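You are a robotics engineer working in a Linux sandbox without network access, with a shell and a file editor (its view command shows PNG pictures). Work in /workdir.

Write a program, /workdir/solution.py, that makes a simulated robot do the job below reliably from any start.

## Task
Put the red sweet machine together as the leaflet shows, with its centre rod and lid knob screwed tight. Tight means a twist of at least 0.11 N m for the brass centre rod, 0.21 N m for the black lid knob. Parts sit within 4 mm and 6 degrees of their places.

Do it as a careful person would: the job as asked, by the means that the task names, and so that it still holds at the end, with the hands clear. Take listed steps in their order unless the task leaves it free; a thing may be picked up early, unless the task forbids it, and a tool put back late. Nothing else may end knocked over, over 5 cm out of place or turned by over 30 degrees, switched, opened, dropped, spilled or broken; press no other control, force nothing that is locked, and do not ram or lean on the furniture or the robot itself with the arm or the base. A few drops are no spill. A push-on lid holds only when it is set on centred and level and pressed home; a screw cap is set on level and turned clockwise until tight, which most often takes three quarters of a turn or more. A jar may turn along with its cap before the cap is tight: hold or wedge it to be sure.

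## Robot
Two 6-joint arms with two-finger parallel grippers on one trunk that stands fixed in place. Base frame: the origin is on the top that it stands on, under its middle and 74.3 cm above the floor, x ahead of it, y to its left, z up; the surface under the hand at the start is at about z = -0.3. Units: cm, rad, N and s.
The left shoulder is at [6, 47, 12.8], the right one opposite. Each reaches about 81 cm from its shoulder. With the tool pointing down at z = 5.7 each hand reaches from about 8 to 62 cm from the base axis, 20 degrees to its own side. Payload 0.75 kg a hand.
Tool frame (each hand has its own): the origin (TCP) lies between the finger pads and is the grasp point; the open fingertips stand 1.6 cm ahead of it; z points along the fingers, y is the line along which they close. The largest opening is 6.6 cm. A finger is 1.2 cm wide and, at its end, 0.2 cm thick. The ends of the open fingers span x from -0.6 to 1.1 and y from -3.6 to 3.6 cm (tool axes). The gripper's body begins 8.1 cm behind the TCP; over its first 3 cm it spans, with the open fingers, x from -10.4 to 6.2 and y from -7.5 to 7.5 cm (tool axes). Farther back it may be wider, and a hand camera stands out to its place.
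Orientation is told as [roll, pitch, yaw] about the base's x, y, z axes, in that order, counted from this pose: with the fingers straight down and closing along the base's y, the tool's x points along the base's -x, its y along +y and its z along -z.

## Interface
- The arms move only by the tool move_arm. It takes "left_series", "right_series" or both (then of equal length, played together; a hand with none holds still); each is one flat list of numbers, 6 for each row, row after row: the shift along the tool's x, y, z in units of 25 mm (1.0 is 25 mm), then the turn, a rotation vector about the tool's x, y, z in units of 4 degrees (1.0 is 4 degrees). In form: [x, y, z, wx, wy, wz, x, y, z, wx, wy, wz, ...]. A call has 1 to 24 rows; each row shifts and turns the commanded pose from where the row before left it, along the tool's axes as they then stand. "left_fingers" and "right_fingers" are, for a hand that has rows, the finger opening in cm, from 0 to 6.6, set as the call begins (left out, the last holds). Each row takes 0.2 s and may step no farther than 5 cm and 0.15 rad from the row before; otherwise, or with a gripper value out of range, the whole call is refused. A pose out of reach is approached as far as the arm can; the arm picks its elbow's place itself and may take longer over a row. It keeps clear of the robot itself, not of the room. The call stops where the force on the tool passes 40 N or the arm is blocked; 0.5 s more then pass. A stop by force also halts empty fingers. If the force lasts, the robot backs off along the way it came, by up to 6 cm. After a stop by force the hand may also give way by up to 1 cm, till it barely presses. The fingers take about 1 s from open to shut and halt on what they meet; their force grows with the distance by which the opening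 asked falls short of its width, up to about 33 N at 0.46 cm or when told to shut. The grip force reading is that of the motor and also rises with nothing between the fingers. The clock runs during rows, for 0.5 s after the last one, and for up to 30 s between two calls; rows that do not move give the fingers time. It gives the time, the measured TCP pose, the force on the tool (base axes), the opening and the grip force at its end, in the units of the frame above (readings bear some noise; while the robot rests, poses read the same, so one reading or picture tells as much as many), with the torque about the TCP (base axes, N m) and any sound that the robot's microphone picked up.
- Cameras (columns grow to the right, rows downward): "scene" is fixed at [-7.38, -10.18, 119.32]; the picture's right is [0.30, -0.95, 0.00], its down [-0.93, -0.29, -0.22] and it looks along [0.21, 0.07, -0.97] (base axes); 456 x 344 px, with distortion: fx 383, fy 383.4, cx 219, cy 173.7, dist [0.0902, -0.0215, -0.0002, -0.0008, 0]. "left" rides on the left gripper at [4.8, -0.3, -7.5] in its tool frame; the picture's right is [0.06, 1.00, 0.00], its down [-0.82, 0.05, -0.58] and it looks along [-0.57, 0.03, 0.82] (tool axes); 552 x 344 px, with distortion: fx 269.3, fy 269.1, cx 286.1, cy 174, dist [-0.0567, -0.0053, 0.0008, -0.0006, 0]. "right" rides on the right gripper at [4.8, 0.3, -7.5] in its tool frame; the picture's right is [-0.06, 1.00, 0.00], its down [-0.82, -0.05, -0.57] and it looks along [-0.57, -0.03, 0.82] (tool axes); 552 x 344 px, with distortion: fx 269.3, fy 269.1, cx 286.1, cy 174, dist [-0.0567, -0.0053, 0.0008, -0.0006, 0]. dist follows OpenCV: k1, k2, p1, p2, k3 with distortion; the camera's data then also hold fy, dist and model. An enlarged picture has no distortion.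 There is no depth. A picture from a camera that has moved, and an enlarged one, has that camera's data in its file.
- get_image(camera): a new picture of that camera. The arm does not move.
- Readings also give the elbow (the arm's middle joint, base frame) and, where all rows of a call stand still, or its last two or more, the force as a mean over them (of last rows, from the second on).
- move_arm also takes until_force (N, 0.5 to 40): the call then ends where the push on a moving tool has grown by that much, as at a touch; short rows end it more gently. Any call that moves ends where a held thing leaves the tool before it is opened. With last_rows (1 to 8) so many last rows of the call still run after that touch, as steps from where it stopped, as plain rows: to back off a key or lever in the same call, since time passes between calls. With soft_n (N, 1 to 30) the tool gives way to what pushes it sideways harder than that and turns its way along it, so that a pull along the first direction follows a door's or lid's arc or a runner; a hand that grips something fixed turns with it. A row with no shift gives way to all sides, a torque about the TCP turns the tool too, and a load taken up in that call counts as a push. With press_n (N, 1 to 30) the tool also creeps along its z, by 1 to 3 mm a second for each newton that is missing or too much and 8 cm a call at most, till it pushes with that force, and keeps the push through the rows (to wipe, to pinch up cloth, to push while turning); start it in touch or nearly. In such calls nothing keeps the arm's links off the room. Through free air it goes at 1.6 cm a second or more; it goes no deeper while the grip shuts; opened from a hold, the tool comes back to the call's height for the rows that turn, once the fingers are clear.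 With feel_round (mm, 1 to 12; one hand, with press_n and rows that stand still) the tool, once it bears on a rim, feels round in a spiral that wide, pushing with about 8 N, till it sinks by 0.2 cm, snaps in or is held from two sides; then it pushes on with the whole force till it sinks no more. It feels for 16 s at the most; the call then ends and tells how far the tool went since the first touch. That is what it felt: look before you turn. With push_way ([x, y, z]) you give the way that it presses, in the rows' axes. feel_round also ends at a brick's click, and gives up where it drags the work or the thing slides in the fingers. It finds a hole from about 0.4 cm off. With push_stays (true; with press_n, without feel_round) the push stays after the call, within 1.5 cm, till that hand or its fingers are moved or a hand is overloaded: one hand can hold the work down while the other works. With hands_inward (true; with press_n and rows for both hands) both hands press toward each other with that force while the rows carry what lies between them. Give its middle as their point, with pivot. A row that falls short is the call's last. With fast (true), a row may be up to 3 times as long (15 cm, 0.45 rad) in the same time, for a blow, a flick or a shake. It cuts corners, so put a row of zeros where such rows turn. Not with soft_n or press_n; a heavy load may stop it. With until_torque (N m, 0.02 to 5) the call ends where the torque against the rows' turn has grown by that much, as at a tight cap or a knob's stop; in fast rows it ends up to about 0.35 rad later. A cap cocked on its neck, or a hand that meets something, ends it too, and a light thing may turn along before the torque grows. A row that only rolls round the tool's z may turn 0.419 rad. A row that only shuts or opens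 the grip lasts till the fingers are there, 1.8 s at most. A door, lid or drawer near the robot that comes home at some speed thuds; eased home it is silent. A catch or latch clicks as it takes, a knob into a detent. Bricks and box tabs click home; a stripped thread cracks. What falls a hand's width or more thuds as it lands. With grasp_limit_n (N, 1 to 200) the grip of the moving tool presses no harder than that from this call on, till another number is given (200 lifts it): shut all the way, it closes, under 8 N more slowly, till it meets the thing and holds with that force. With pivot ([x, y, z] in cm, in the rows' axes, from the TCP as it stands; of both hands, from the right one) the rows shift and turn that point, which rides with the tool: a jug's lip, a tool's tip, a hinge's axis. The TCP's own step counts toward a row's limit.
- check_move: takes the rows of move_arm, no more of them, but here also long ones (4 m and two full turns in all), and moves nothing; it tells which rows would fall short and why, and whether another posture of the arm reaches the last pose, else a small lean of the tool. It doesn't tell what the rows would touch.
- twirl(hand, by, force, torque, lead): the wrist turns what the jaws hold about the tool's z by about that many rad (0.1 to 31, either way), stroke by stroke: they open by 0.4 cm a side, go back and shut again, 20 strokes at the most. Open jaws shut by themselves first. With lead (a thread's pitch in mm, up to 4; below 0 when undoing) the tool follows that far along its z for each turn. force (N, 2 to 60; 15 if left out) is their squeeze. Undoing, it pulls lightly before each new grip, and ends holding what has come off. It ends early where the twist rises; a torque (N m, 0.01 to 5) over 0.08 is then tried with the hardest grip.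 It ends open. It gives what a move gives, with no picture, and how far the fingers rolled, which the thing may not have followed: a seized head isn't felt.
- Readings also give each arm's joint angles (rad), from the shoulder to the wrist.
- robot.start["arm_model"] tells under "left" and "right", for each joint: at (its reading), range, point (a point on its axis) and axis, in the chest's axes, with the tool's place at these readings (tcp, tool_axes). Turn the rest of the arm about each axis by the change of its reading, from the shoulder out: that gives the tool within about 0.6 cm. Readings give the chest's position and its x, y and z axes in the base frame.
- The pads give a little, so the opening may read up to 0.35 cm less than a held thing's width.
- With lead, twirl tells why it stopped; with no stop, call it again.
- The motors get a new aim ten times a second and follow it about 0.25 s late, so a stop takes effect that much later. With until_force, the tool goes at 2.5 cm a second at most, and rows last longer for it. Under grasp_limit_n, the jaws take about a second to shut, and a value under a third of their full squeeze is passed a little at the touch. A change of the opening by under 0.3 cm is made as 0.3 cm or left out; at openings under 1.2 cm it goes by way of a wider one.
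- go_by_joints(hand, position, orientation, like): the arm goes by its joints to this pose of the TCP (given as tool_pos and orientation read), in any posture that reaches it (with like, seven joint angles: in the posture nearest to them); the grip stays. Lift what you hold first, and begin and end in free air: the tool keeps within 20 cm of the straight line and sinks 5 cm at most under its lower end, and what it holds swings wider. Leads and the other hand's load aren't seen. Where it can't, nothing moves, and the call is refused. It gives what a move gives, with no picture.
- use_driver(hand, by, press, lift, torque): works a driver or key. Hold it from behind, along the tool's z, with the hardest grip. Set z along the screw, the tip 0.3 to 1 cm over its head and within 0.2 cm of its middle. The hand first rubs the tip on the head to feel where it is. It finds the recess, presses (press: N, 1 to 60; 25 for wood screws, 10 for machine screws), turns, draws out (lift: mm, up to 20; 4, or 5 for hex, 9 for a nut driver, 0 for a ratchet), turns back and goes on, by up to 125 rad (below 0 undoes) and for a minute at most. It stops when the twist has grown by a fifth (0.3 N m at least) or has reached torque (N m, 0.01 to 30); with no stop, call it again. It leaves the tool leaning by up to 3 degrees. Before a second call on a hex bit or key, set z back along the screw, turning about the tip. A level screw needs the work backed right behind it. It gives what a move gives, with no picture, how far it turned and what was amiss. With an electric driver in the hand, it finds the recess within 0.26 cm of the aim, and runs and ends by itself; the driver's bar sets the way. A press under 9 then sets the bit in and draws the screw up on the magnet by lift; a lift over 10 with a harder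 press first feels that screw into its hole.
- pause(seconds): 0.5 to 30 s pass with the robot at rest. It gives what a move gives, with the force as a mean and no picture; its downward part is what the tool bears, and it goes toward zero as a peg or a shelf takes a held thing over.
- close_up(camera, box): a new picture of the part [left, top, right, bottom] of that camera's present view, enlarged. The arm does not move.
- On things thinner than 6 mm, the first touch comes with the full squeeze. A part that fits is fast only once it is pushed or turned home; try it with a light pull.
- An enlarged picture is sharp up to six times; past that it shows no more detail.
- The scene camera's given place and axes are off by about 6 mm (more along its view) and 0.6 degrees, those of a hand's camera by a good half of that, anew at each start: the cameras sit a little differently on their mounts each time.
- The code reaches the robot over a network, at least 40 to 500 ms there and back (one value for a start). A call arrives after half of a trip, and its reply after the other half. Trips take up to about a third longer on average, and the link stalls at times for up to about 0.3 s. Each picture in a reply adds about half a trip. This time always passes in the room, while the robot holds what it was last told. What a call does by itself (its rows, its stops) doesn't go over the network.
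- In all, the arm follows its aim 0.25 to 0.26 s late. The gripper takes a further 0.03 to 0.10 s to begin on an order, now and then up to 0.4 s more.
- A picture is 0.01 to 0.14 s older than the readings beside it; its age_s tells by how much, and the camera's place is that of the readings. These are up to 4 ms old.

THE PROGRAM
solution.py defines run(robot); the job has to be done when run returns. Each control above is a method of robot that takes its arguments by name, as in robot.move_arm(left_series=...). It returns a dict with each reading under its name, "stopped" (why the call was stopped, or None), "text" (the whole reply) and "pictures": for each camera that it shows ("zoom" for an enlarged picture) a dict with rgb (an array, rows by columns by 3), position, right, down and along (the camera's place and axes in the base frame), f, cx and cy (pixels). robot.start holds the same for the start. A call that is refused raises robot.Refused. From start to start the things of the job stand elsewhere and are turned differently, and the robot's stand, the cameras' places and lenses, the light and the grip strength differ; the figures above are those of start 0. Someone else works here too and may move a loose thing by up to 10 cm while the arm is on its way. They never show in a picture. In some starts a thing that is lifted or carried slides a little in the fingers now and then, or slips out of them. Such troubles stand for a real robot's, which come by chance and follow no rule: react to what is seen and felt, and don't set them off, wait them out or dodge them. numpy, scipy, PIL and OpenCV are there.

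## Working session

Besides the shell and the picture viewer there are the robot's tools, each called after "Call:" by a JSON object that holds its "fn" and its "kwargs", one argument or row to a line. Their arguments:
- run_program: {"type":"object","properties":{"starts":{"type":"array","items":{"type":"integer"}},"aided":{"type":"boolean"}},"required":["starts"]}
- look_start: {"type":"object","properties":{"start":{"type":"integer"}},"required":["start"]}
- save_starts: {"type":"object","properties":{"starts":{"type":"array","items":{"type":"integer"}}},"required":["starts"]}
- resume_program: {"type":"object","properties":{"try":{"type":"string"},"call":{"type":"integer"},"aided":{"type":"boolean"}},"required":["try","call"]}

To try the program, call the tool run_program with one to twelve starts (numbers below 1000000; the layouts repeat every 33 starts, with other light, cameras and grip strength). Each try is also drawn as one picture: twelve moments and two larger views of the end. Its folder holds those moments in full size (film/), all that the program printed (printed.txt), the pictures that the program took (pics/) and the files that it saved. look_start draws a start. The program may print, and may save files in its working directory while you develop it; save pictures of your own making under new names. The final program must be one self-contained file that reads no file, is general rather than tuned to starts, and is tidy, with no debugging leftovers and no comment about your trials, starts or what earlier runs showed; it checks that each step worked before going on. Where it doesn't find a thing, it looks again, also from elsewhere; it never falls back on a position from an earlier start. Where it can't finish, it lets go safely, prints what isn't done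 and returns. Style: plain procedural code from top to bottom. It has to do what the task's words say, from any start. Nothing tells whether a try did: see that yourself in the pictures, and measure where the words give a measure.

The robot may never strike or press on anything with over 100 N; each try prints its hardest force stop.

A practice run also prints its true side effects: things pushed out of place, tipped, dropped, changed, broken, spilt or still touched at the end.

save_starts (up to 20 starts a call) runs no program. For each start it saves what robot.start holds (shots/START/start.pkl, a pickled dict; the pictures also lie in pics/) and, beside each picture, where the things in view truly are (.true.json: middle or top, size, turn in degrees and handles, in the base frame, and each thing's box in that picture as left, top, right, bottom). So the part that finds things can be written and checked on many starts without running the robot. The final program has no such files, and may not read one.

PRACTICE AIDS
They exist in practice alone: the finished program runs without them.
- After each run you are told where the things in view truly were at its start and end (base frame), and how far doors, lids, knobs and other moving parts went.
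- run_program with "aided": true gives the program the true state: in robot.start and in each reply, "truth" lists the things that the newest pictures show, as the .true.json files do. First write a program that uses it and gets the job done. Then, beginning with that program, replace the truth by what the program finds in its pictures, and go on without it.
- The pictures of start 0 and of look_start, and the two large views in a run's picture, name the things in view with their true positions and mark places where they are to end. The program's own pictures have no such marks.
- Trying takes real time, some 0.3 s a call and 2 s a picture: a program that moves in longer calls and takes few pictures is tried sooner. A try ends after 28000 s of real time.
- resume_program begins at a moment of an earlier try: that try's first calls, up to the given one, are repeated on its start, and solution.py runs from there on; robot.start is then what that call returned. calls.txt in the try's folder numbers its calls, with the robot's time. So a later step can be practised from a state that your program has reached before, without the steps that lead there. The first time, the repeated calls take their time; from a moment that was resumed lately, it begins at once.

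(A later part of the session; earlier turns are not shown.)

```bash
cd /workdir && cat dev/s1_geom.py
```

```text
"""Assemble the sweet machine in the order of its leaflet.

Lengths are in cm and poses are 4 x 4 matrices. The world frame is the base frame with z = 0 on the table.
"""
import cv2
import numpy as np
from scipy.optimize import least_squares
from scipy.spatial.transform import Rotation

HANDS = ("left", "right")
OTHER = {"left": "right", "right": "left"}
ARM = {}  # per hand: joint readings, joint command, opening, calibration and what it holds
THING = {}  # per thing: its kind and its pose
SCENE = {}  # lens and pose of the fixed camera


# ---------------------------------------------------------------- poses

def rot(vector):
    return cv2.Rodrigues(np.asarray(vector, float))[0]


def rotvec(R):
    return Rotation.from_matrix(R[:3, :3]).as_rotvec()


def frame(p=(0, 0, 0), R=np.eye(3)):
    T = np.eye(4)
    T[:3, :3], T[:3, 3] = R, p
    return T


def shift(x=0.0, y=0.0, z=0.0):
    return frame((x, y, z))


def turn(x=0.0, y=0.0, z=0.0):
    return frame(R=rot((x, y, z)))


def twist(six):
    return frame(six[:3], rot(six[3:6]))


def inv(T):
    return frame(-T[:3, :3].T @ T[:3, 3], T[:3, :3].T)


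def apply(T, points):
    return np.asarray(points, float) @ T[:3, :3].T + T[:3, 3]


def unit(v):
    return v / np.maximum(np.linalg.norm(v, axis=-1, keepdims=True), 1e-9)


def between(A, B, share):
    return frame(A[:3, 3] + share * (B[:3, 3] - A[:3, 3]), A[:3, :3] @ rot(share * rotvec(inv(A) @ B)))


def apart(A, B):
    """Distance and angle between two poses."""
    return np.linalg.norm(A[:3, 3] - B[:3, 3]), np.linalg.norm(rotvec(inv(A) @ B))


def yaw_of(T):
    return np.arctan2(T[1, 0], T[0, 0])


def circle(count):
    return np.arange(count) * 2 * np.pi / count


# ---------------------------------------------------------------- arms

DOWN = frame(R=np.diag([-1.0, 1.0, -1.0]))
UPPER_ARM, FOREARM, WRIST, ELBOW_BEND = 30.585, 30.0, 19.97, 0.196
FINGERTIP, OPEN = 1.6, 6.6
SHOULDER = {"left": shift(6, 47, 12.8), "right": shift(6, -47, 12.8)}
MIRROR = {"left": np.array([-1, 1, 1, -1, 1, -1]), "right": np.ones(6)}
LOWEST = np.array([-2.2, -1.6, 0.30, -2.6, 0.12, -2.9])
HIGHEST = np.array([2.2, 1.10, 2.90, 2.6, 2.08, 2.9])


def chain(q):
    """Tool pose, joint points and joint axes, seen from the shoulder."""
    waist = rot((0, 0, q[0]))
    elbow = waist @ (np.sin(q[1] + ELBOW_BEND), 0, np.cos(q[1] + ELBOW_BEND)) * UPPER_ARM
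    forearm = waist @ rot((0, q[1] + q[2], 0))
    wrist = elbow + forearm[:, 2] * FOREARM
    rolled = forearm @ rot((0, 0, q[3]))
    R = rolled @ rot((0, q[4], 0)) @ rot((0, 0, q[5]))
    points = np.array([(0, 0, 0), (0, 0, 0), elbow, wrist, wrist, wrist])
    axes = np.array([(0, 0, 1), waist[:, 1], waist[:, 1], forearm[:, 2], rolled[:, 1], R[:, 2]])
    return frame(wrist + R[:, 2] * WRIST, R), points, axes


def jacobian(q):
    T, points, axes = chain(q)
    return np.vstack([np.cross(axes, T[:3, 3] - points).T, axes.T])


def set_calibration(hand, values):
    """values: six joint offsets, the error of the camera's mount and the error of the shoulder's place."""
    arm = ARM[hand]
    arm.update(calibration=values, offset=values[:6], eye=arm["mount"] @ twist(values[6:12]),
               base=SHOULDER[hand] @ twist(values[12:]))


def tool(hand, q=None):
    """Where the tool truly is at these joint readings."""
    arm = ARM[hand]
    return arm["base"] @ chain((arm["q"] if q is None else q) + arm["offset"])[0]


def joints(hand, T):
    """The joint readings that put the tool at T, or None if it is out of reach."""
    T = inv(ARM[hand]["base"]) @ T
    wrist = T[:3, 3] - T[:3, 2] * WRIST
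    cosine = (wrist @ wrist - UPPER_ARM ** 2 - FOREARM ** 2) / (2 * UPPER_ARM * FOREARM)
    if abs(cosine) >= 1:
        return None
    bend = np.arccos(cosine)
    lean = np.arctan2(np.hypot(*wrist[:2]), wrist[2]) - np.arctan2(FOREARM * np.sin(bend), UPPER_ARM + FOREARM * cosine)
    waist = np.arctan2(wrist[1], wrist[0])
    M = (rot((0, 0, waist)) @ rot((0, lean + bend, 0))).T @ T[:3, :3]
    q = [waist, lean - ELBOW_BEND, bend + ELBOW_BEND, np.arctan2(M[1, 2], M[0, 2]),
         np.arccos(np.clip(M[2, 2], -1, 1)), np.arctan2(M[2, 1], -M[2, 0])]
    return q - ARM[hand]["offset"]


def reach(hand, T, spare=0.0):
    """Like joints, but only within the joints' ranges."""
    q = joints(hand, T)
    return q if q is not None and (q > LOWEST + spare).all() and (q < HIGHEST - spare).all() else None


# ---------------------------------------------------------------- shapes

def box(half_x, half_y, bottom, top, x=0.0, y=0.0):
    return (x, y, (bottom + top) / 2, half_x, half_y, (top - bottom) / 2, 0)


def cylinder(radius, bottom, top, x=0.0, y=0.0):
    return (x, y, (bottom + top) / 2, radius, radius, (top - bottom) / 2, 1)


# Each shape stands on its origin. The body's origin is under its spindle, and its front faces -y.
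DECK, WELL, SPINDLE_TOP, SOCKET = 10.6, 8.8, 13.7, 5.2
POST_LENGTH, PANE_HEIGHT = 12.8, 10.9
CORNERS = [(1, 1), (-1, 1), (-1, -1), (1, -1)]
SHAPE = {
    "body": [box(7.8, 9.5, 0, 1.2, y=-1.7), box(6.7, 6.7, 1.2, WELL), cylinder(0.36, WELL, SPINDLE_TOP),
             box(6.7, 1.4, WELL, DECK, y=5.3), box(6.7, 1.4, WELL, DECK, y=-5.3),
             box(1.4, 6.7, WELL, DECK, x=5.3), box(1.4, 6.7, WELL, DECK, x=-5.3),
             box(0.28, 0.6, 4.7, 9.45, 3.33, -7.3), box(0.28, 0.6, 4.7, 9.45, -3.33, -7.3),
             box(3.0, 2.0, 1.2, 3.0, y=-8.8)],
    "coin plate": [box(2.95, 0.29, 0, 5.5), box(1.1, 0.9, 1.4, 3.6, y=-1.2), box(2.1, 0.4, 2.1, 3.0, y=-2.5)],
    "wheel": [cylinder(3.75, 0, 0.9), cylinder(1.25, 0.9, 2.4)],
    "stirrer": [cylinder(1.18, 0, 1.4), box(3.18, 0.17, 0, 0.5), box(0.17, 3.18, 0, 0.5)],
    "rod": [cylinder(1.08, 0, 1.5), cylinder(0.68, 1.5, 5.5), cylinder(0.98, 5.5, 8.3), cylinder(0.36, 8.3, 12)],
    "post": [box(0.8, 0.8, 0, POST_LENGTH)],
    "pane": [box(4.75, 0.15, 0, PANE_HEIGHT)],
    "lid": [box(6.6, 6.6, 0.6, 1.2), cylinder(1.75, 1.2, 2.8), box(4.2, 4.2, 0, 0.6)],
    "knob": [cylinder(1.56, 0, 1.8)],
    "post rack": [box(6, 10, 0, 2)],
    "pane rack": [box(6.2, 10, 0, 2.6)],
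    "leaflet": [box(21, 1.25, 0, 3.3 * (i + 1), y=2.4 * i - 8.4) for i in range(8)],
    "room": [cylinder(6.2, 0, 8, -3), cylinder(3.5, 0, 90, -3), box(5, 100, 0, 100, 80)]
            + [cylinder(8, 0, 12, 6, y) for y in (-47, 47)] + [box(17, 11, 0, 1.5, 0, y) for y in (-47, 47)],
}
SHAPE = {kind: np.array(solids, float) for kind, solids in SHAPE.items()}


def pose_of(name):
    for hand, arm in ARM.items():
        if arm["held"] == name:
            return tool(hand) @ arm["grip"]
    return THING[name]["pose"]


def middle_of(kind):
    solids = SHAPE[kind]
    return ((solids[:, :3] - solids[:, 3:6]).min(0) + (solids[:, :3] + solids[:, 3:6]).max(0)) / 2


def distance_to(kind, T, points):
    """Signed distance from each point to a shape at pose T."""
    solids = SHAPE[kind]
    local = apply(inv(T), points)[:, None] - solids[:, :3]
    out = np.abs(local) - solids[:, 3:6]
    is_round = solids[:, 6] > 0
    out[:, is_round, 0] = np.hypot(local[:, is_round, 0], local[:, is_round, 1]) - solids[is_round, 3]
    out[:, is_round, 1] = -99
    return (np.linalg.norm(np.maximum(out, 0), axis=2) + np.minimum(out.max(2), 0)).min(1)


def skin_of(kind, pitch=1.3):
    """Points spread over the surface of a shape."""
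    points = []
    for solid in SHAPE[kind]:
        axes = [np.linspace(-1, 1, int(2 * half / pitch) + 2) for half in solid[3:6]]
        grid = np.stack(np.meshgrid(*axes), -1).reshape(-1, 3)
        grid = grid[np.abs(grid).max(1) == 1]
        if solid[6]:
            grid[:, :2] = unit(grid[:, :2]) * np.abs(grid[:, :2]).max(1, keepdims=True)
        points.append(solid[:3] + grid * solid[3:6])
    return np.vstack(points)


SKIN = {kind: skin_of(kind) for kind in SHAPE if kind not in ("room", "leaflet")}


def finger_section(depth):
    """Half width, inner face and outer face of a shut finger, that far behind its tip."""
    return 0.6 + 2.1 * min(depth / 6.6, 1), 0.08 * depth, 0.2 + 2.45 * min(depth / 5.6, 1)


def gripper_balls():
    """Balls that fill the shut gripper: x, y, z, radius, and the side to which each moves on opening."""
    balls = [(4.8, 0, -7.7, 1.4, 0), (3, 0, -8.4, 0.9, 0), (-9.5, 0, -11.6, 2.9, 0), (-6, 0, -12.6, 2.3, 0),
             (-1, 0, -12.5, 3.8, 0), (-0.5, 0, -16.5, 4.2, 0), (0, 0, -20, 4.2, 0)]
    balls += [(x, y, -8.6, 1.8, 0) for x in (-1.3, 1.0) for y in np.linspace(-6.4, 6.4, 8)]
    for depth in (0.12, 0.6, 1.2, 1.9, 2.7, 3.6, 4.6, 5.8, 7.2):
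        half, inner, outer = finger_section(depth)
        radius = (outer - inner) / 2
        balls += [(x * (half - 0.8 * radius), side * (inner + radius), FINGERTIP - depth, radius, side)
                  for x in (-1, -0.33, 0.33, 1) for side in (-1, 1)]
    return np.array(balls)


GRIPPER = gripper_balls()


def hand_balls(T, width):
    centres = GRIPPER[:, :3] + np.outer(GRIPPER[:, 4], (0, width / 2, 0))
    return apply(T, centres), GRIPPER[:, 3]


def arm_balls(hand, q=None, width=None):
    arm = ARM[hand]
    T, points, _ = chain((arm["q"] if q is None else q) + arm["offset"])
    centres, radii = hand_balls(arm["base"] @ T, arm["width"] if width is None else width)
    shares = np.linspace(0, 1, 8)[:, None]
    links = np.vstack([points[2] * shares[4:], points[2] + (points[3] - points[2]) * shares[1:7]])
    return np.vstack([centres, apply(arm["base"], links)]), np.r_[radii, 4.5, 5, 5.5, 5.5, 5, 4, 3.5, 3.5, 3.5, 3.5]


def free_space(points, ignore=()):
    """Distance from each point to the table and to what stands on it."""
    held = [arm["held"] for arm in ARM.values()]
    nearest = points[:, 2]
    for name, thing in THING.items():
        if thing["pose"] is not None and name not in ignore and name not in held:
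            nearest = np.minimum(nearest, distance_to(thing["kind"], thing["pose"], points))
    return nearest


def load_points(hand, q=None):
    arm = ARM[hand]
    return apply(tool(hand, q) @ arm["grip"], SKIN[THING[arm["held"]]["kind"]]) if arm["held"] else np.zeros((0, 3))


def with_load(hand, q=None, width=None):
    centres, radii = arm_balls(hand, q, width)
    load = load_points(hand, q)
    return np.vstack([centres, load]), np.r_[radii, np.full(len(load), 0.3)]


def gap_between(first, second):
    squares = (first[0] ** 2).sum(1)[:, None] + (second[0] ** 2).sum(1) - 2 * first[0] @ second[0].T
    return (np.sqrt(np.maximum(squares, 0)) - first[1][:, None] - second[1]).min()


def clearance(hand, q, width=None):
    """Smallest gap between the arm with its load and everything else."""
    centres, radii = with_load(hand, q, width)
    return min((free_space(centres) - radii).min(), gap_between((centres, radii), with_load(OTHER[hand])) - 1)
```

```bash
cd /workdir && cat dev/s2_plan.py dev/s3_motion.py
```

```text
# ---------------------------------------------------------------- where the parts go, and how they are held

POST_TOP = WELL + POST_LENGTH
ROD_FOOT = 12.65

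# Per kind: the height of its foot when home, how far above that it first meets its seat,
# the number of turns at which it looks alike, and how far short of home the fingers may let it go.
SEAT = {
    "coin plate": (5.05, 4.4, 1, 1.8),
    "wheel": (WELL, SPINDLE_TOP - WELL, 3, 0),
    "stirrer": (WELL + 2.4, SPINDLE_TOP - WELL - 2.4, 4, 0),
    "rod": (ROD_FOOT, SPINDLE_TOP - ROD_FOOT, 24, 0),
    "post": (WELL, DECK - WELL, 4, 0),
    "pane": (DECK, POST_TOP - DECK, 2, 1.0),
    "lid": (POST_TOP - 0.6, ROD_FOOT + 12 - POST_TOP + 0.6, 4, 0),
    "knob": (POST_TOP + 2.2, ROD_FOOT + 12 - POST_TOP - 2.2, 24, 0),
}
HOVER = 1.0


def places(kind):
    """The poses, in the body's frame, that parts of this kind have in the finished machine."""
    height = SEAT[kind][0]
    if kind == "post":
        return [shift(x * SOCKET, y * SOCKET, height) for x, y in CORNERS]
    if kind == "pane":
        return [turn(z=angle) @ shift(0, SOCKET, height) for angle in circle(4)]
    return [shift(0, -7.1 if kind == "coin plate" else 0, height)]


def pinch(point, yaw, tilt, width, cost):
    """A grasp whose fingers bear on the point, a little behind their tips. Its pose is the tool's, seen from the part."""
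    pose = frame(point) @ turn(z=yaw) @ turn(y=-np.radians(tilt)) @ DOWN @ shift(z=0.6 - FINGERTIP)
    return dict(pose=pose, width=width, opening=min(width + 1.8, OPEN), tilt=tilt, cost=cost + (tilt / 40) ** 2)


def grasps_of(kind):
    tilts = (0, 8, -8, 16, -16, 25, -25, 35, -35, 45, -45, 55)
    steep = tilts + (-55, 65, -65, 78, -78, 90, -90)
    if kind == "coin plate":
        return [pinch((0, 0, 4.7), yaw + np.pi / 2, tilt, 5.9, 0) for yaw in circle(2) for tilt in tilts]
    if kind == "post":
        return [pinch((0, 0, z), yaw, tilt, 1.6, abs(z - 9.5) / 5) for z in (8, 9.5, 11.3) for yaw in circle(4) for tilt in steep]
    if kind == "pane":
        return [pinch((x, 0, z), yaw, tilt, 0.3, abs(z - 8.6) / 5 + abs(x) / 5) for x in (0, -2, 2) for z in (7, 8.6, 9.8)
                for yaw in circle(2) for tilt in steep]
    if kind == "rod":
        return [pinch((0, 0, 6.5), yaw, tilt, 1.96, 0) for yaw in circle(24) for tilt in steep]
    height, width = {"wheel": (1.75, 2.5), "stirrer": (0.85, 2.36), "lid": (2.05, 3.5), "knob": (0.9, 3.1)}[kind]
    return [pinch((0, 0, height + min(abs(tilt), 35) / 150), yaw, tilt, width, 0) for yaw in circle(24) for tilt in tilts]


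def fits_hand(kind, grasp):
    """Whether nothing but the pads touches the part."""
    centres, radii = hand_balls(grasp["pose"], grasp["width"] + 0.3)
    gaps = distance_to(kind, np.eye(4), centres) - radii
    return gaps.min() > 0.08 and gaps[GRIPPER[:, 4] == 0].min() > 0.5


GRASPS = {kind: [grasp for grasp in grasps_of(kind) if fits_hand(kind, grasp)] for kind in SEAT}


def strain(hand, poses):
    """A cost for running through these tool poses in one posture: infinite if the arm can't."""
    cost, before = 0, None
    for T in poses:
        q = reach(hand, T, 0.02)
        if q is None or (before is not None and np.abs(q - before).max() > 1.2):
            return np.inf
        cost = max(cost, 4 * max(0, 0.65 - q[2]) + 4 * max(0, 0.5 - q[4]) + 3 * max(0, q[4] - 1.95))
        before = q
    return cost


def squeeze(hand, poses, width, name, least=0.25):
    """A cost for the lack of room around the hand at these tool poses: infinite if it would touch."""
    gap = np.inf
    for T in poses:
        centres, radii = arm_balls(hand, joints(hand, T), width)
        gaps = free_space(centres, (name,)) - radii
        gaps += np.where(radii < 0.3, 0.6 * (gaps >= centres[:, 2] - radii), -0.3 * (radii > 1.3))
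        if gaps.min() < least or (centres[:, 2] - radii).min() < 0.1:
            return np.inf
        gap = min(gap, gaps.min())
    return 2 * max(0, 0.8 - gap)


def lift_of(kind):
    return {"pane": 4.0, "post": 3.5}.get(kind, 3.0)


def back_off(kind, grasp):
    """How far the tool draws back along its axis till the fingertips are well clear of the part."""
    points = apply(inv(grasp["pose"]), SKIN[kind])
    return FINGERTIP + 2.0 - points[np.abs(points[:, 0]) < 2.2, 2].min()


def pick_poses(kind, T, grasp):
    at = T @ grasp["pose"]
    away = grasp["away"]
    return [at, at @ shift(z=-away / 2), at @ shift(z=-away), shift(z=lift_of(kind)) @ at]


def place_poses(kind, T, grasp):
    _, entry, _, short = SEAT[kind]
    at = T @ grasp["pose"]
    low = shift(z=short) @ at
    top = max(entry, DECK - T[2, 3]) + HOVER
    return [shift(z=top) @ at, shift(z=(top + short) / 2) @ at, at, low, low @ shift(z=1.2 - grasp["away"])]


for kind_, grasps_ in GRASPS.items():
    for grasp_ in grasps_:
        grasp_["away"] = back_off(kind_, grasp_)


def ways_to_pick(name, T):
    kind = THING[name]["kind"]
    ways = [(strain(hand, pick_poses(kind, T, grasp)), hand, i) for hand in HANDS for i, grasp in enumerate(GRASPS[kind])]
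    return {(hand, i): cost for cost, hand, i in ways if cost < np.inf}


def pick_room(name, T, hand, grasp):
    return squeeze(hand, pick_poses(THING[name]["kind"], T, grasp), grasp["opening"], name)


def ways_to_place(kind, place):
    """(cost, hand, grasp index, goal in the body's frame) for every way within reach, the best first."""
    ways, known = [], {}
    for angle in circle(SEAT[kind][2]):
        goal = place @ turn(z=angle)
        T = THING["body"]["pose"] @ goal
        for hand in HANDS:
            for i, grasp in enumerate(GRASPS[kind]):
                key = (hand, tuple(np.round(T @ grasp["pose"], 2).ravel()))
                if key not in known:
                    known[key] = strain(hand, place_poses(kind, T, grasp)) + grasp["cost"]
                if known[key] < np.inf:
                    ways.append((known[key], hand, i, goal))
    return sorted(ways, key=lambda way: way[0])


def place_room(name, goal, hand, grasp):
    poses = place_poses(THING[name]["kind"], THING["body"]["pose"] @ goal, grasp)
    return squeeze(hand, [poses[i] for i in (3, 4, 1, 0)], min(grasp["width"] + 0.8, OPEN), name, 0.1)


def cheapest(options, extra_cost):
    """The option with the least sum of its own cost (its first item) and a slow, non-negative extra cost."""
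    best, least = None, np.inf
    for option in sorted(options, key=lambda option: option[0]):
        if option[0] >= least - 0.15:
            break
        cost = option[0] + extra_cost(*option[1:])
        if cost < least:
            best, least = (cost,) + tuple(option[1:]), cost
    return best


def plan_direct(name, T, ways):
    """The best (cost, hand, grasp index, goal) that takes the part from T to its place in one grasp."""
    grasps = GRASPS[THING[name]["kind"]]
    picks, rooms = ways_to_pick(name, T), {}

    def room(hand, i, goal):
        if (hand, i) not in rooms:
            rooms[hand, i] = pick_room(name, T, hand, grasps[i])
        return rooms[hand, i] + place_room(name, goal, hand, grasps[i]) if rooms[hand, i] < np.inf else np.inf

    return cheapest([(cost + picks[hand, i], hand, i, goal) for cost, hand, i, goal in ways if (hand, i) in picks], room)


# ---------------------------------------------------------------- moving

class Trouble(Exception):
    """A step did not work out."""


PARKED = np.array([0, -0.55, 1.55, 0, 1.95, 0])
# How far each joint's reading lies beyond its command after moving up, and after moving down.
USUAL_LAG = np.array([[-5, 3, 0, -5, -4, -5], [5, 26, 17, 5, 7, 5]]) / 1000


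def take_readings(reply):
    """Joint readings are coarse; the finer reading of the TCP sharpens them."""
    for hand, arm in ARM.items():
        if hand + "_tool_pos" in reply:
            q = np.delete(reply[hand + "_joint angles"], 2) * MIRROR[hand]
            J = jacobian(q)[:3]
            miss = reply[hand + "_tool_pos"] - (SHOULDER[hand] @ chain(q)[0])[:3, 3]
            arm["q"] = q + J.T @ np.linalg.solve(J @ J.T + 150 * np.eye(3), miss)
            arm["width"] = reply[hand + "_grip_width"]
    return reply


def lag_scale(q):
    """The shoulder sags and sticks the more, the farther the arm reaches out."""
    T, points, _ = chain(q)
    return np.array([1, 0.2 + np.hypot(*(points[2] + points[3] + T[:3, 3])[:2]) / 120, 1, 1, 1, 1])


def anchor(robot, hand):
    """Make the commanded pose known by sending the arm to where it stands."""
    arm = ARM[hand]
    command = arm["q"] - arm["lag"].mean(0) * lag_scale(arm["q"])
    T = SHOULDER[hand] @ chain(command)[0]
    take_readings(robot.go_by_joints(hand=hand, position=T[:3, 3].tolist(),
                                     orientation=Rotation.from_matrix((T @ DOWN)[:3, :3]).as_euler("xyz").tolist(),
                                     like=np.insert(command * MIRROR[hand], 2, 0).tolist()))
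    arm.update(command=command, anchored=True)


def play(robot, hand, commands, **options):
    """Send joint commands as rows of tool steps."""
    arm = ARM[hand]
    for first in range(0, len(commands), 24):
        rows = []
        for command in commands[first:first + 24]:
            step = inv(chain(arm["command"])[0]) @ chain(command)[0]
            rows += (step[:3, 3] / 2.5).tolist() + (np.degrees(rotvec(step)) / 4).tolist()
            arm["command"] = command
        try:
            reply = take_readings(robot.move_arm(**{hand + "_series": rows}, **options))
        except robot.Refused as refusal:
            reply = {"stopped": refusal}
        if reply["stopped"]:
            arm.update(command=arm["q"] - arm["lag"].mean(0) * lag_scale(arm["q"]), anchored=False)
            raise Trouble(f"the {hand} arm stopped: {reply['stopped']}")
    return reply


def follow(robot, hand, path, learn=True, **options):
    """Run through joint readings, leading each joint by what it loses to friction in that direction."""
    arm = ARM[hand]
    start = turning_point = arm["q"]
    way, commands = np.zeros(6), []
    for q in path:
        moved = np.abs(q - turning_point) > 0.0006
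        way = np.where(moved, np.sign(q - turning_point), way)
        turning_point = np.where(moved, q, turning_point)
        up, down = arm["lag"] * lag_scale(q)
        resting = 0.7 * np.clip(start - arm["command"], up, down) + 0.15 * (up + down)
        commands.append(q - np.where(way > 0, up, np.where(way < 0, down, resting)))
    reply = play(robot, hand, commands, **options)
    if learn:
        lag = (arm["q"] - arm["command"]) / lag_scale(arm["q"])
        for row, used in enumerate((way > 0, way < 0)):
            arm["lag"][row, used] += 0.5 * (lag - arm["lag"][row])[used]
        arm["lag"] = np.clip(arm["lag"], USUAL_LAG - 0.02, USUAL_LAG + 0.02)
    return reply


def line(hand, A, B, pace):
    distance, angle = apart(A, B)
    count = int(max(distance / pace, angle / min(0.12, 0.1 * pace))) + 1
    path = [joints(hand, between(A, B, (i + 1) / count)) for i in range(count)]
    if any(q is None for q in path) or np.abs(np.diff([joints(hand, A)] + path, axis=0)).max() > 1:
        raise Trouble(f"a straight move of the {hand} hand is out of reach")
    return path


def glide(robot, hand, *poses, pace=1.0, **options):
    """Move the tool along straight lines, by at most pace per row."""
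    stops = (tool(hand),) + poses
    return follow(robot, hand, [q for A, B in zip(stops, poses) for q in line(hand, A, B, pace)], **options)


def settle(robot, hand, T, point=(0, 0, 1), within=0.06, tries=6):
    """Bring a point of the tool's frame closely to its place, moving only the joints that are worth it."""
    weights = np.array([1, 1, 0.4, 5, 5, 5]) / within
    subsets = (np.arange(1, 64)[:, None] >> np.arange(6)) % 2 > 0
    for _ in range(tries):
        now, q = tool(hand), ARM[hand]["q"]
        miss = weights * np.r_[apply(T, point) - apply(now, point), rotvec(T @ inv(now))]
        if max(np.hypot(*miss[:2]), abs(miss[2]), np.abs(miss[3:]).max()) < 1:
            return
        J = jacobian(q + ARM[hand]["offset"])
        J[:3] += np.cross(J[3:].T, now[:3, :3] @ point).T
        J *= weights[:, None]
        options = []
        for used in subsets:
            step = np.zeros(6)
            step[used] = np.linalg.lstsq(J[:, used], miss, rcond=None)[0]
            options.append((np.sum((J @ step - miss) ** 2) + np.sum((0.001 * J[:, used]) ** 2), step))
        follow(robot, hand, [q + min(options, key=lambda option: option[0])[1]])


def set_fingers(robot, hand, width, rows=3, **options):
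    return play(robot, hand, [ARM[hand]["command"]] * rows, **{hand + "_fingers": float(min(width, OPEN))}, **options)


def joint_steps(a, b, pace):
    """Postures on the straight way from a to b, such that nothing moves much farther than pace between them."""
    probes = [chain(a + (b - a) * share)[0] for share in np.linspace(0, 1, 5)]
    length = 4 * max(max(distance, 28 * angle) for distance, angle in map(apart, probes, probes[1:]))
    count = int(max(length, 15 * np.abs(b - a).max()) / pace) + 1
    return [a + (b - a) * (i + 1) / count for i in range(count)]


def route(hand, goal):
    """Postures that lead to the goal clear of everything."""
    start = ARM[hand]["q"]
    ends = [(tool(hand, q), clearance(hand, q) - 0.15) for q in (start, goal)]
    checked = {}

    def is_free(q):
        T = tool(hand, q)
        return clearance(hand, q) >= min(2.5, *(gap + 0.2 * max(0, apart(T, end)[0] - 3) for end, gap in ends))

    def is_open(a, b):
        key = a.tobytes() + b.tobytes()
        if key not in checked:
            steps = joint_steps(a, b, 2.0)
            checked[key] = all(map(is_free, steps[::-4] + steps))
        return checked[key]

    def exits(q):
        T = tool(hand, q)
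        moved = [joints(hand, pose) for pose in (shift(z=3) @ T, shift(z=7) @ T, shift(z=14) @ T, T @ shift(z=-6))]
        raised = [q - (0, angle, 0, 0, -angle, 0) for angle in (0.15, 0.35)]
        inside = [np.clip(p, LOWEST, HIGHEST) for p in moved + raised if p is not None]
        return [p for p in inside if np.abs(p - q).max() < 1 and is_open(q, p)]

    if is_open(start, goal):
        return [goal]
    outs, ins = [[]] + [[q] for q in exits(start)], [[]] + [[q] for q in exits(goal)]
    random = np.random.default_rng(0)
    middles = [[]]
    for _ in range(30):
        q = start + (goal - start) * random.uniform(0, 1, 6)
        q[:3] += random.uniform((-0.4, -0.8, -0.5), (0.4, 0, 0.5))
        middles.append([np.clip(q, LOWEST, HIGHEST)])
    paths = [[start] + out + middle + back + [goal] for out in outs for middle in middles for back in ins]
    for path in sorted(paths, key=lambda p: np.linalg.norm(np.diff(p, axis=0) * (3, 3, 2, 1, 1, 1), axis=1).sum()):
        if all(map(is_open, path, path[1:])):
            return path[1:]
    raise Trouble(f"no clear way for the {hand} arm")


def travel(robot, hand, goal):
    """Go to a posture through free air."""
    arm = ARM[hand]
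    if goal is None:
        raise Trouble(f"a pose is out of the {hand} arm's reach")
    if not arm["anchored"]:
        anchor(robot, hand)
    if np.abs(goal - arm["q"]).max() > 0.02:
        stops = [arm["q"]] + route(hand, goal)
        path = []
        for a, b in zip(stops, stops[1:]):
            steps = joint_steps(a, b, 3.0 if arm["held"] else 3.4)
            path += [(2 * a + steps[0]) / 3] + steps[:-1] + [(2 * b + ([a] + steps)[-2]) / 3, b]
        follow(robot, hand, path)
```

```bash
cd /workdir && cat dev/s4_vision.py dev/truth.py dev/p1.py
```

```text
# ---------------------------------------------------------------- pictures, and fitting shapes to their edges

def camera_pose(picture):
    axes = np.array([picture["right"], picture["down"], picture["along"]]).T
    return frame(picture["position"], Rotation.from_matrix(axes).as_matrix())


def lens_of(picture):
    return dict(focal=np.array([picture["f"], picture.get("fy", picture["f"])]), centre=np.array([picture["cx"], picture["cy"]]),
                dist=np.array(picture.get("dist", np.zeros(5)), float), size=np.array(picture["rgb"].shape[1::-1]))


def sight(camera, q=None):
    """A camera's lens, its pose and the arms that may block it, now or with its arm in posture q."""
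    balls = [arm_balls(hand, q if hand == camera else None) for hand in HANDS]
    centres, radii = np.vstack([b[0] for b in balls]), np.concatenate([b[1] for b in balls])
    pose = SCENE["pose"] if camera == "scene" else tool(camera, q) @ ARM[camera]["eye"]
    beyond = np.linalg.norm(centres - pose[:3, 3], axis=1) > radii + 1.5
    lens = SCENE["lens"] if camera == "scene" else ARM[camera]["lens"]
    return dict(lens, camera=camera, pose=pose, blocks=(centres[beyond], radii[beyond] + 0.2))


def make_view(camera, picture):
    tone = cv2.GaussianBlur(16 * np.sqrt(picture["rgb"].astype(np.float32) + 4), (0, 0), 0.8)
    return dict(sight(camera), **lens_of(picture), tone=tone)


def project(view, points):
    local = apply(inv(view["pose"]), points)
    flat = local[..., :2] / np.maximum(local[..., 2:], 1e-3)
    if view["dist"].any():
        k1, k2, p1, p2, _ = view["dist"]
        square = np.minimum((flat ** 2).sum(-1, keepdims=True), 2.5)
        flat = flat * (1 + k1 * square + k2 * square ** 2 + 2 * np.clip(flat, -2, 2) @ [[p2], [p1]]) + square * (p2, p1)
    return flat * view["focal"] + view["centre"]


def photograph(robot, camera, points=None, margin=1.0):
    """A picture, enlarged on these points if any are given."""
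    if points is None:
        return make_view(camera, take_readings(robot.get_image(camera=camera))["pictures"][camera])
    whole = sight(camera)
    pixels = project(whole, points)
    inside = in_picture(whole, pixels)
    if not inside.any():
        return photograph(robot, camera)
    rim = margin * whole["focal"] / np.linalg.norm(points[inside] - whole["pose"][:3, 3], axis=1).mean()
    low, high = pixels[inside].min(0) - rim, pixels[inside].max(0) + rim
    half = np.maximum((high - low) / 2, whole["size"] / 12)
    corners = np.clip([(low + high) / 2 - half, (low + high) / 2 + half], 0, whole["size"])
    reply = robot.close_up(camera=camera, box=[int(value) for value in corners.ravel()])
    return make_view(camera, take_readings(reply)["pictures"]["zoom"])


def in_picture(view, pixels):
    return ((pixels > 3) & (pixels < view["size"] - 4)).all(-1)


def stroke(a, b, pitch=0.5):
    """Edge samples along a line: rows of point and direction."""
    a, b = np.array(a, float), np.array(b, float)
    count = int(np.linalg.norm(b - a) / pitch) + 2
    return np.hstack([a + (b - a) * (np.arange(count)[:, None] + 0.75) / (count + 0.5), np.tile(unit(b - a), (count, 1))])


def outline(corners, z, pitch=0.5):
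    return np.vstack([stroke((*corners[i - 1], z), (*corners[i], z), pitch) for i in range(len(corners))])


def rectangle(half_x, half_y, z, x=0.0, y=0.0, pitch=0.5):
    return outline([(x + i * half_x, y + j * half_y) for i, j in CORNERS], z, pitch)


def uprights(corners, bottom, top, pitch=0.5):
    return np.vstack([stroke((x, y, bottom), (x, y, top), pitch) for x, y in corners])


def cage(half_x, half_y, bottom, top, pitch=0.5):
    return np.vstack([rectangle(half_x, half_y, bottom, pitch=pitch), rectangle(half_x, half_y, top, pitch=pitch),
                      uprights(np.multiply(CORNERS, (half_x, half_y)), bottom, top, pitch)])


def ring(radius, z, x=0.0, y=0.0):
    a = circle(int(16 + 10 * radius))
    return np.c_[x + radius * np.cos(a), y + radius * np.sin(a), z + 0 * a, -np.sin(a), np.cos(a), 0 * a]


def moved_edges(T, edges):
    return np.hstack([apply(T, edges[:, :3]), edges[:, 3:] @ T[:3, :3].T])


def all_round(edges, count):
    return np.vstack([moved_edges(turn(z=angle), edges) for angle in circle(count)])


POST_PROFILE = [apply(turn(z=angle), (x, y, 0))[:2] for angle in circle(4)
                for x, y in ((0.8, -0.25), (0.4, -0.25), (0.4, 0.25), (0.8, 0.25), (0.8, 0.8))]
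EDGES = {
    "body": [rectangle(6.7, 6.7, DECK, pitch=0.8), rectangle(3.9, 3.9, DECK, pitch=0.7), ring(0.3, SPINDLE_TOP),
             all_round(rectangle(0.83, 0.83, DECK, SOCKET, SOCKET), 4), uprights(np.multiply(CORNERS, 6.7), 2, DECK, 1)],
    "coin plate": [cage(2.95, 0.29, 0, 5.5, 0.4)],
    "wheel": [ring(3.75, 0.9), ring(3.75, 0), ring(1.25, 2.4), ring(0.55, 2.4), all_round(ring(1.0, 0.9, 2.45), 3)],
    "stirrer": [ring(1.18, 1.4), ring(0.53, 1.4), all_round(rectangle(1.0, 0.17, 0.45, 2.18, pitch=0.3), 4)],
    "rod": [ring(1.08, 0), ring(1.08, 1.5), ring(0.98, 5.5), ring(0.98, 8.3), ring(0.3, 12)],
    "post": [outline(POST_PROFILE, POST_LENGTH), outline(POST_PROFILE, 0), uprights(np.multiply(CORNERS, 0.8), 0, POST_LENGTH)],
    "pane": [cage(4.75, 0.15, 0, PANE_HEIGHT)],
    "lid": [rectangle(6.6, 6.6, 1.2, pitch=0.7), rectangle(6.6, 6.6, 0.6, pitch=0.7), ring(1.75, 2.8), ring(0.68, 2.8)],
    "knob": [ring(1.56, 1.75), ring(1.56, 0.05)],
    "post rack": [cage(6, 10, 0, 2, 1)],
    "pane rack": [cage(6.2, 10, 0, 2.6, 1)],
}
EDGES = {kind: np.vstack(edges) for kind, edges in EDGES.items()}


def hidden_by(kind, T, points, eye, grow):
    """Which points a shape, grown by that much, hides from the eye."""
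    solids, back = SHAPE[kind], inv(T)
    origin = apply(back, eye) - solids[:, :3]
    ray = ((points - eye) @ back[:3, :3].T)[:, None] + 1e-9
    half = solids[:, 3:6] + grow
    first, second = (-half - origin) / ray, (half - origin) / ray
    enter, leave = np.minimum(first, second).max(2), np.maximum(first, second).min(2)
    a, b = (ray[..., :2] ** 2).sum(2), (ray[..., :2] * origin[:, :2]).sum(2)
    spread = np.sqrt(np.maximum(b * b - a * ((origin[:, :2] ** 2).sum(1) - half[:, 0] ** 2), 0))
    enter = np.where(solids[:, 6], np.maximum(enter, (-b - spread) / a), enter)
    leave = np.where(solids[:, 6], np.minimum(leave, (-b + spread) / a), leave)
    return (np.maximum(enter, 0) < np.minimum(leave, 1)).any(1)


def in_sight(view, points, ignore=()):
    """Which points lie in the picture with no arm or opaque thing in front of them."""
    eye = view["pose"][:3, 3]
    centres, radii = view["blocks"]
    along = unit(points - eye) @ (centres - eye).T
    near = ((centres - eye) ** 2).sum(1) - along ** 2 < radii ** 2
    seen = ~(near & (along > 0) & (along < np.linalg.norm(points - eye, axis=1)[:, None] + 0.2)).any(1)
    seen &= in_picture(view, project(view, points))
    for name, thing in THING.items():
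        if name not in ignore and thing["kind"] != "pane" and thing["pose"] is not None:
            seen[seen] = ~hidden_by(thing["kind"], pose_of(name), points[seen], eye, 0.05)
    return seen


def facing_edges(kind, T, eye):
    """The edges and contours of a shape at pose T that the shape itself doesn't hide from the eye."""
    edges, local = [EDGES[kind]], apply(inv(T), eye)
    for x, y, z, radius, _, half, is_round in SHAPE[kind]:
        distance = np.hypot(local[0] - x, local[1] - y)
        if is_round and distance > radius:
            angles = np.arctan2(local[1] - y, local[0] - x) + np.array([-1, 1]) * np.arccos(radius / distance)
            edges.append(uprights(np.c_[x + radius * np.cos(angles), y + radius * np.sin(angles)], z - half, z + half, 0.4))
    edges = moved_edges(T, np.vstack(edges))
    across = np.abs((unit(edges[:, :3] - eye) * edges[:, 3:]).sum(1)) < 0.99
    return edges[across & ~hidden_by(kind, T, edges[:, :3], eye, -0.01)]


def visible_edges(view, name, T):
    """Points, pixels and picture normals of the edges of a thing at pose T that this view shows."""
    edges = facing_edges(THING[name]["kind"], T, view["pose"][:3, 3])
    edges = edges[in_sight(view, edges[:, :3], (name,))]
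    pixels = project(view, edges[:, :3])
    along = unit(project(view, edges[:, :3] + 0.01 * edges[:, 3:]) - pixels)
    return edges[:, :3], pixels, along[:, ::-1] * (-1, 1)


def pixels_per_cm(view, point):
    return view["focal"][0] / max(apply(inv(view["pose"]), point)[2], 3)


def nearest_edges(view, pixels, normals, span):
    """Along each normal: the offset of the likeliest edge within span pixels, and whether there is one."""
    offsets = np.arange(-span - 1, span + 1.01, 0.5)
    grid = (pixels[:, None] + normals[:, None] * offsets[:, None]).astype(np.float32)
    profile = cv2.remap(view["tone"], grid[..., 0], grid[..., 1], cv2.INTER_LINEAR, borderMode=cv2.BORDER_REPLICATE)
    slope = np.linalg.norm(profile[:, 2:] - profile[:, :-2], axis=2)
    before, here, after, offsets = slope[:, :-2], slope[:, 1:-1], slope[:, 2:], offsets[2:-2]
    merit = np.minimum(here, 10 + 0.1 * here) * np.exp(-0.85 * (offsets / span) ** 2)
    merit *= (here >= before) & (here > after) & (here > 3)
    best = (np.arange(len(pixels)), merit.argmax(1))
    fine = (after - before)[best] / np.maximum((2 * here - before - after)[best], 1e-6)
    return offsets[best[1]] + 0.25 * np.clip(fine, -1, 1), merit[best] > 0


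def refine(name, T, views, spread, about=None, span=0.4):
    """Fit a thing's pose to the edges in the views.

    spread: how far it may plausibly shift and turn, in the frame about (by default level, at its middle).
    Returns the pose, the share and the number of its visible edge samples that fit, and the fit's information matrix.
    """
    centre = apply(T, middle_of(THING[name]["kind"]))
    about = frame(centre) if about is None else about
    prior = np.diag(1 / np.maximum(spread, 1e-5) ** 2)
    change, start = np.zeros(6), inv(about) @ T
    for width in span * np.array([1, 0.7, 0.45, 0.3, 0.2, 0.15]):
        rows, misses, scales, total = [np.zeros((0, 6))], [[]], [[]], 0
        for view in views:
            points, pixels, normals = visible_edges(view, name, T)
            if len(points):
                search = max(width * pixels_per_cm(view, centre), 2.5)
                offsets, found = nearest_edges(view, pixels, normals, search)
                local = apply(inv(view["pose"]), points)
                pull = np.c_[normals, -(normals * local[:, :2]).sum(1) / local[:, 2]] * view["focal"][0] / local[:, 2:]
                pull = pull @ (inv(about) @ view["pose"])[:3, :3].T
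                rows.append(np.c_[pull, np.cross(apply(inv(about), points) - change[:3], pull)][found])
                misses.append(offsets[found])
                scales.append(np.full(found.sum(), max(search / 4, 0.02 * pixels_per_cm(view, centre))))
                total += len(points)
        rows, misses, scales = np.vstack(rows), np.concatenate(misses), np.concatenate(scales)
        step = np.zeros(6)
        for blur in (2, 1.5, 1, 1, 1):
            weights = 0.3 / ((blur * scales) ** 2 + (misses - rows @ step) ** 2)
            information = rows.T @ (rows * weights[:, None])
            step = np.linalg.solve(information + prior, rows.T @ (weights * misses) - prior @ change)
        change += step
        T = about @ twist(change) @ start
    count = int((np.abs(misses - rows @ step) < 1.6 * scales).sum())
    return dict(pose=T, share=count / max(total, 1), count=count, information=information)


def edge_maps(view, radius):
    """For eight directions: how clearly an edge passes within radius pixels, less the clutter around."""
    radius = int(np.clip(round(radius), 1, 12))
    if ("maps", radius) not in view:
        tone = view["tone"] if radius < 3 else cv2.GaussianBlur(view["tone"], (0, 0), 1.0)
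        dx, dy = cv2.Sobel(tone, -1, 1, 0, scale=1 / 8), cv2.Sobel(tone, -1, 0, 1, scale=1 / 8)
        slopes = [np.linalg.norm(dx * float(np.cos(a)) + dy * float(np.sin(a)), axis=2) for a in circle(16)[:8]]
        disc = cv2.getStructuringElement(cv2.MORPH_ELLIPSE, (2 * radius - 1,) * 2)
        maps = []
        for i in range(8):
            clear = np.maximum(slopes[i] - slopes[i - 4] - 0.7, 0)
            near = cv2.GaussianBlur(cv2.dilate(clear / (clear + 3), disc), (0, 0), 0.5 * radius)
            maps.append(near - 0.7 * cv2.blur(near, (8 * radius + 5,) * 2))
        view["maps", radius] = np.array(maps)
    return view["maps", radius]


def lattice(x, y, z, pitch):
    axes = [pitch * np.arange(-round(half / pitch), round(half / pitch) + 1) for half in (x, y, z)]
    return np.stack(np.meshgrid(*axes), -1).reshape(-1, 3)


def match(name, poses, shifts, views, pitch):
    """Of these poses, each tried with all shifts: the one whose edges the views show best, and its score."""
    best = (-1, poses[0])
    for T in poses:
        score, count = np.zeros(len(shifts)), 15
        for view in views:
            points, _, normals = visible_edges(view, name, T)
            if len(points):
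                maps = edge_maps(view, 0.5 * pitch * pixels_per_cm(view, poses[0][:3, 3]))
                ways = np.round(np.arctan2(normals[:, 1], normals[:, 0]) * 8 / np.pi).astype(int) % 8
                pixels = np.clip(project(view, points + shifts[:, None]) + 0.5, 0, view["size"] - 1).astype(int)
                score += (maps[ways, pixels[..., 1], pixels[..., 0]] * in_picture(view, pixels)).sum(1)
                count += len(points)
        if score.max() / count > best[0]:
            best = (score.max() / count, frame(shifts[score.argmax()]) @ T)
    return best


def viewpoints(hand, target, distances, count=1500):
    """Postures in which the hand's camera has the target in the part of its picture that the fingers leave free."""
    random, eye, found = np.random.default_rng(1), ARM[hand]["eye"], []
    for _ in range(count):
        yaw, tilt, roll, right, down = random.uniform((-np.pi, -1.3, -0.4, -0.5, -0.38), (np.pi, 0.4, 0.4, 0.5, -0.27))
        T = turn(z=yaw) @ turn(y=tilt) @ turn(x=roll) @ DOWN
        way = (T @ eye)[:3, :3] @ unit(np.array([right, down, 1])) * random.uniform(*distances)
        q = reach(hand, frame(target - way - (T @ eye)[:3, 3]) @ T, 0.05)
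        if q is not None and q[4] > 0.4 and abs(q[3]) < 1.7:
            found.append((q, -way))
    return found


def go_and_see(robot, hand, points, distances, preference, ignore=(), is_allowed=None):
    """Bring the hand's camera to where it sees the points. preference rates the vector from them to the camera."""
    def blocked(q):
        if clearance(hand, q) < 3 or (is_allowed and not is_allowed(q)):
            return np.inf
        return 4 * (1 - in_sight(sight(hand, q), points, ignore).mean())

    options = [(preference(way) + 0.08 * np.abs(q - ARM[hand]["q"]).max(), q)
               for q, way in viewpoints(hand, points.mean(0), distances)]
    best = cheapest(options, blocked)
    if best is None:
        raise Trouble(f"the {hand} camera finds no place to look from")
    travel(robot, hand, best[1])


KINDS={'body':'body','coin':'coin plate','wheel':'wheel','stirrer':'stirrer','rod':'rod','corner post':'post','window':'pane','red lid':'lid','knob':'knob','post rack':'post rack','pane rack':'pane rack','leaflet':'leaflet'}
def true_poses(things,z0):
    out={}
    for t in things:
        k=[v for s,v in KINDS.items() if s in t['name']][0]; c=np.array(t['centre'])-[0,0,z0]
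        T=frame(c)@turn(z=np.radians(t['yaw']))
        if k=='coin plate': T=T@turn(x=np.radians(t['tilt']))@shift(y=1.31)
        if k=='body': T=T@shift(y=1.7)
        out.setdefault(k,[]).append(T@shift(z=-t['size'][2]/2))
    return out
def load_truth(things,z0):
    THING['room']=dict(kind='room',pose=np.eye(4))
    for k,Ts in true_poses(things,z0).items():
        for i,T in enumerate(Ts): THING[k+(' %d'%(i+1) if k in('post','pane') else '')]=dict(kind=k,pose=T)
import json,time,sys
for f in ('s1_geom','s2_plan','truth'): exec(open(f+'.py').read())
print({k:len(v) for k,v in GRASPS.items()})
for s in range(33):
    th=max((json.load(open('../shots/%d/pics/000_%s.true.json'%(s,c)))['things'] for c in ('scene','left','right')),key=len)
    z0=th[0]['foot_top_z'][0]; THING.clear(); load_truth(th,z0); t0=time.time(); o=[]
    for h in HANDS:
        ARM[h]=dict(q=np.array([0,-.5,1.6,0,1.9,0]),width=6.6,held=None,mount=np.eye(4)); c=np.zeros(18); c[14]=-z0; set_calibration(h,c)
    for k in SEAT:
        left=[n for n in THING if THING[n]['kind']==k]; o.append('|'+k[:2])
        for pl in places(k):
            if not left: break
            ways=ways_to_place(k,pl); ps=[(plan_direct(n,THING[n]['pose'],ways),n) for n in left]; ps=[p for p in ps if p[0]]
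            if ps: p,n=min(ps,key=lambda p:p[0][0]); o.append('%s%d(%.1f)'%(p[1][0],GRASPS[k][p[2]]['tilt'],p[0]))
            else:
                n=left[0]; p=cheapest(ways,lambda h,i,g:place_room(n,g,h,GRASPS[k][i])); o.append('XX'+('%s%d'%(p[1][0],GRASPS[k][p[2]]['tilt']) if p else '!!'))
            THING[n]['pose']=THING['body']['pose']@pl; left.remove(n)
    print(s,' '.join(o),'%.0fs'%(time.time()-t0),flush=True)
```

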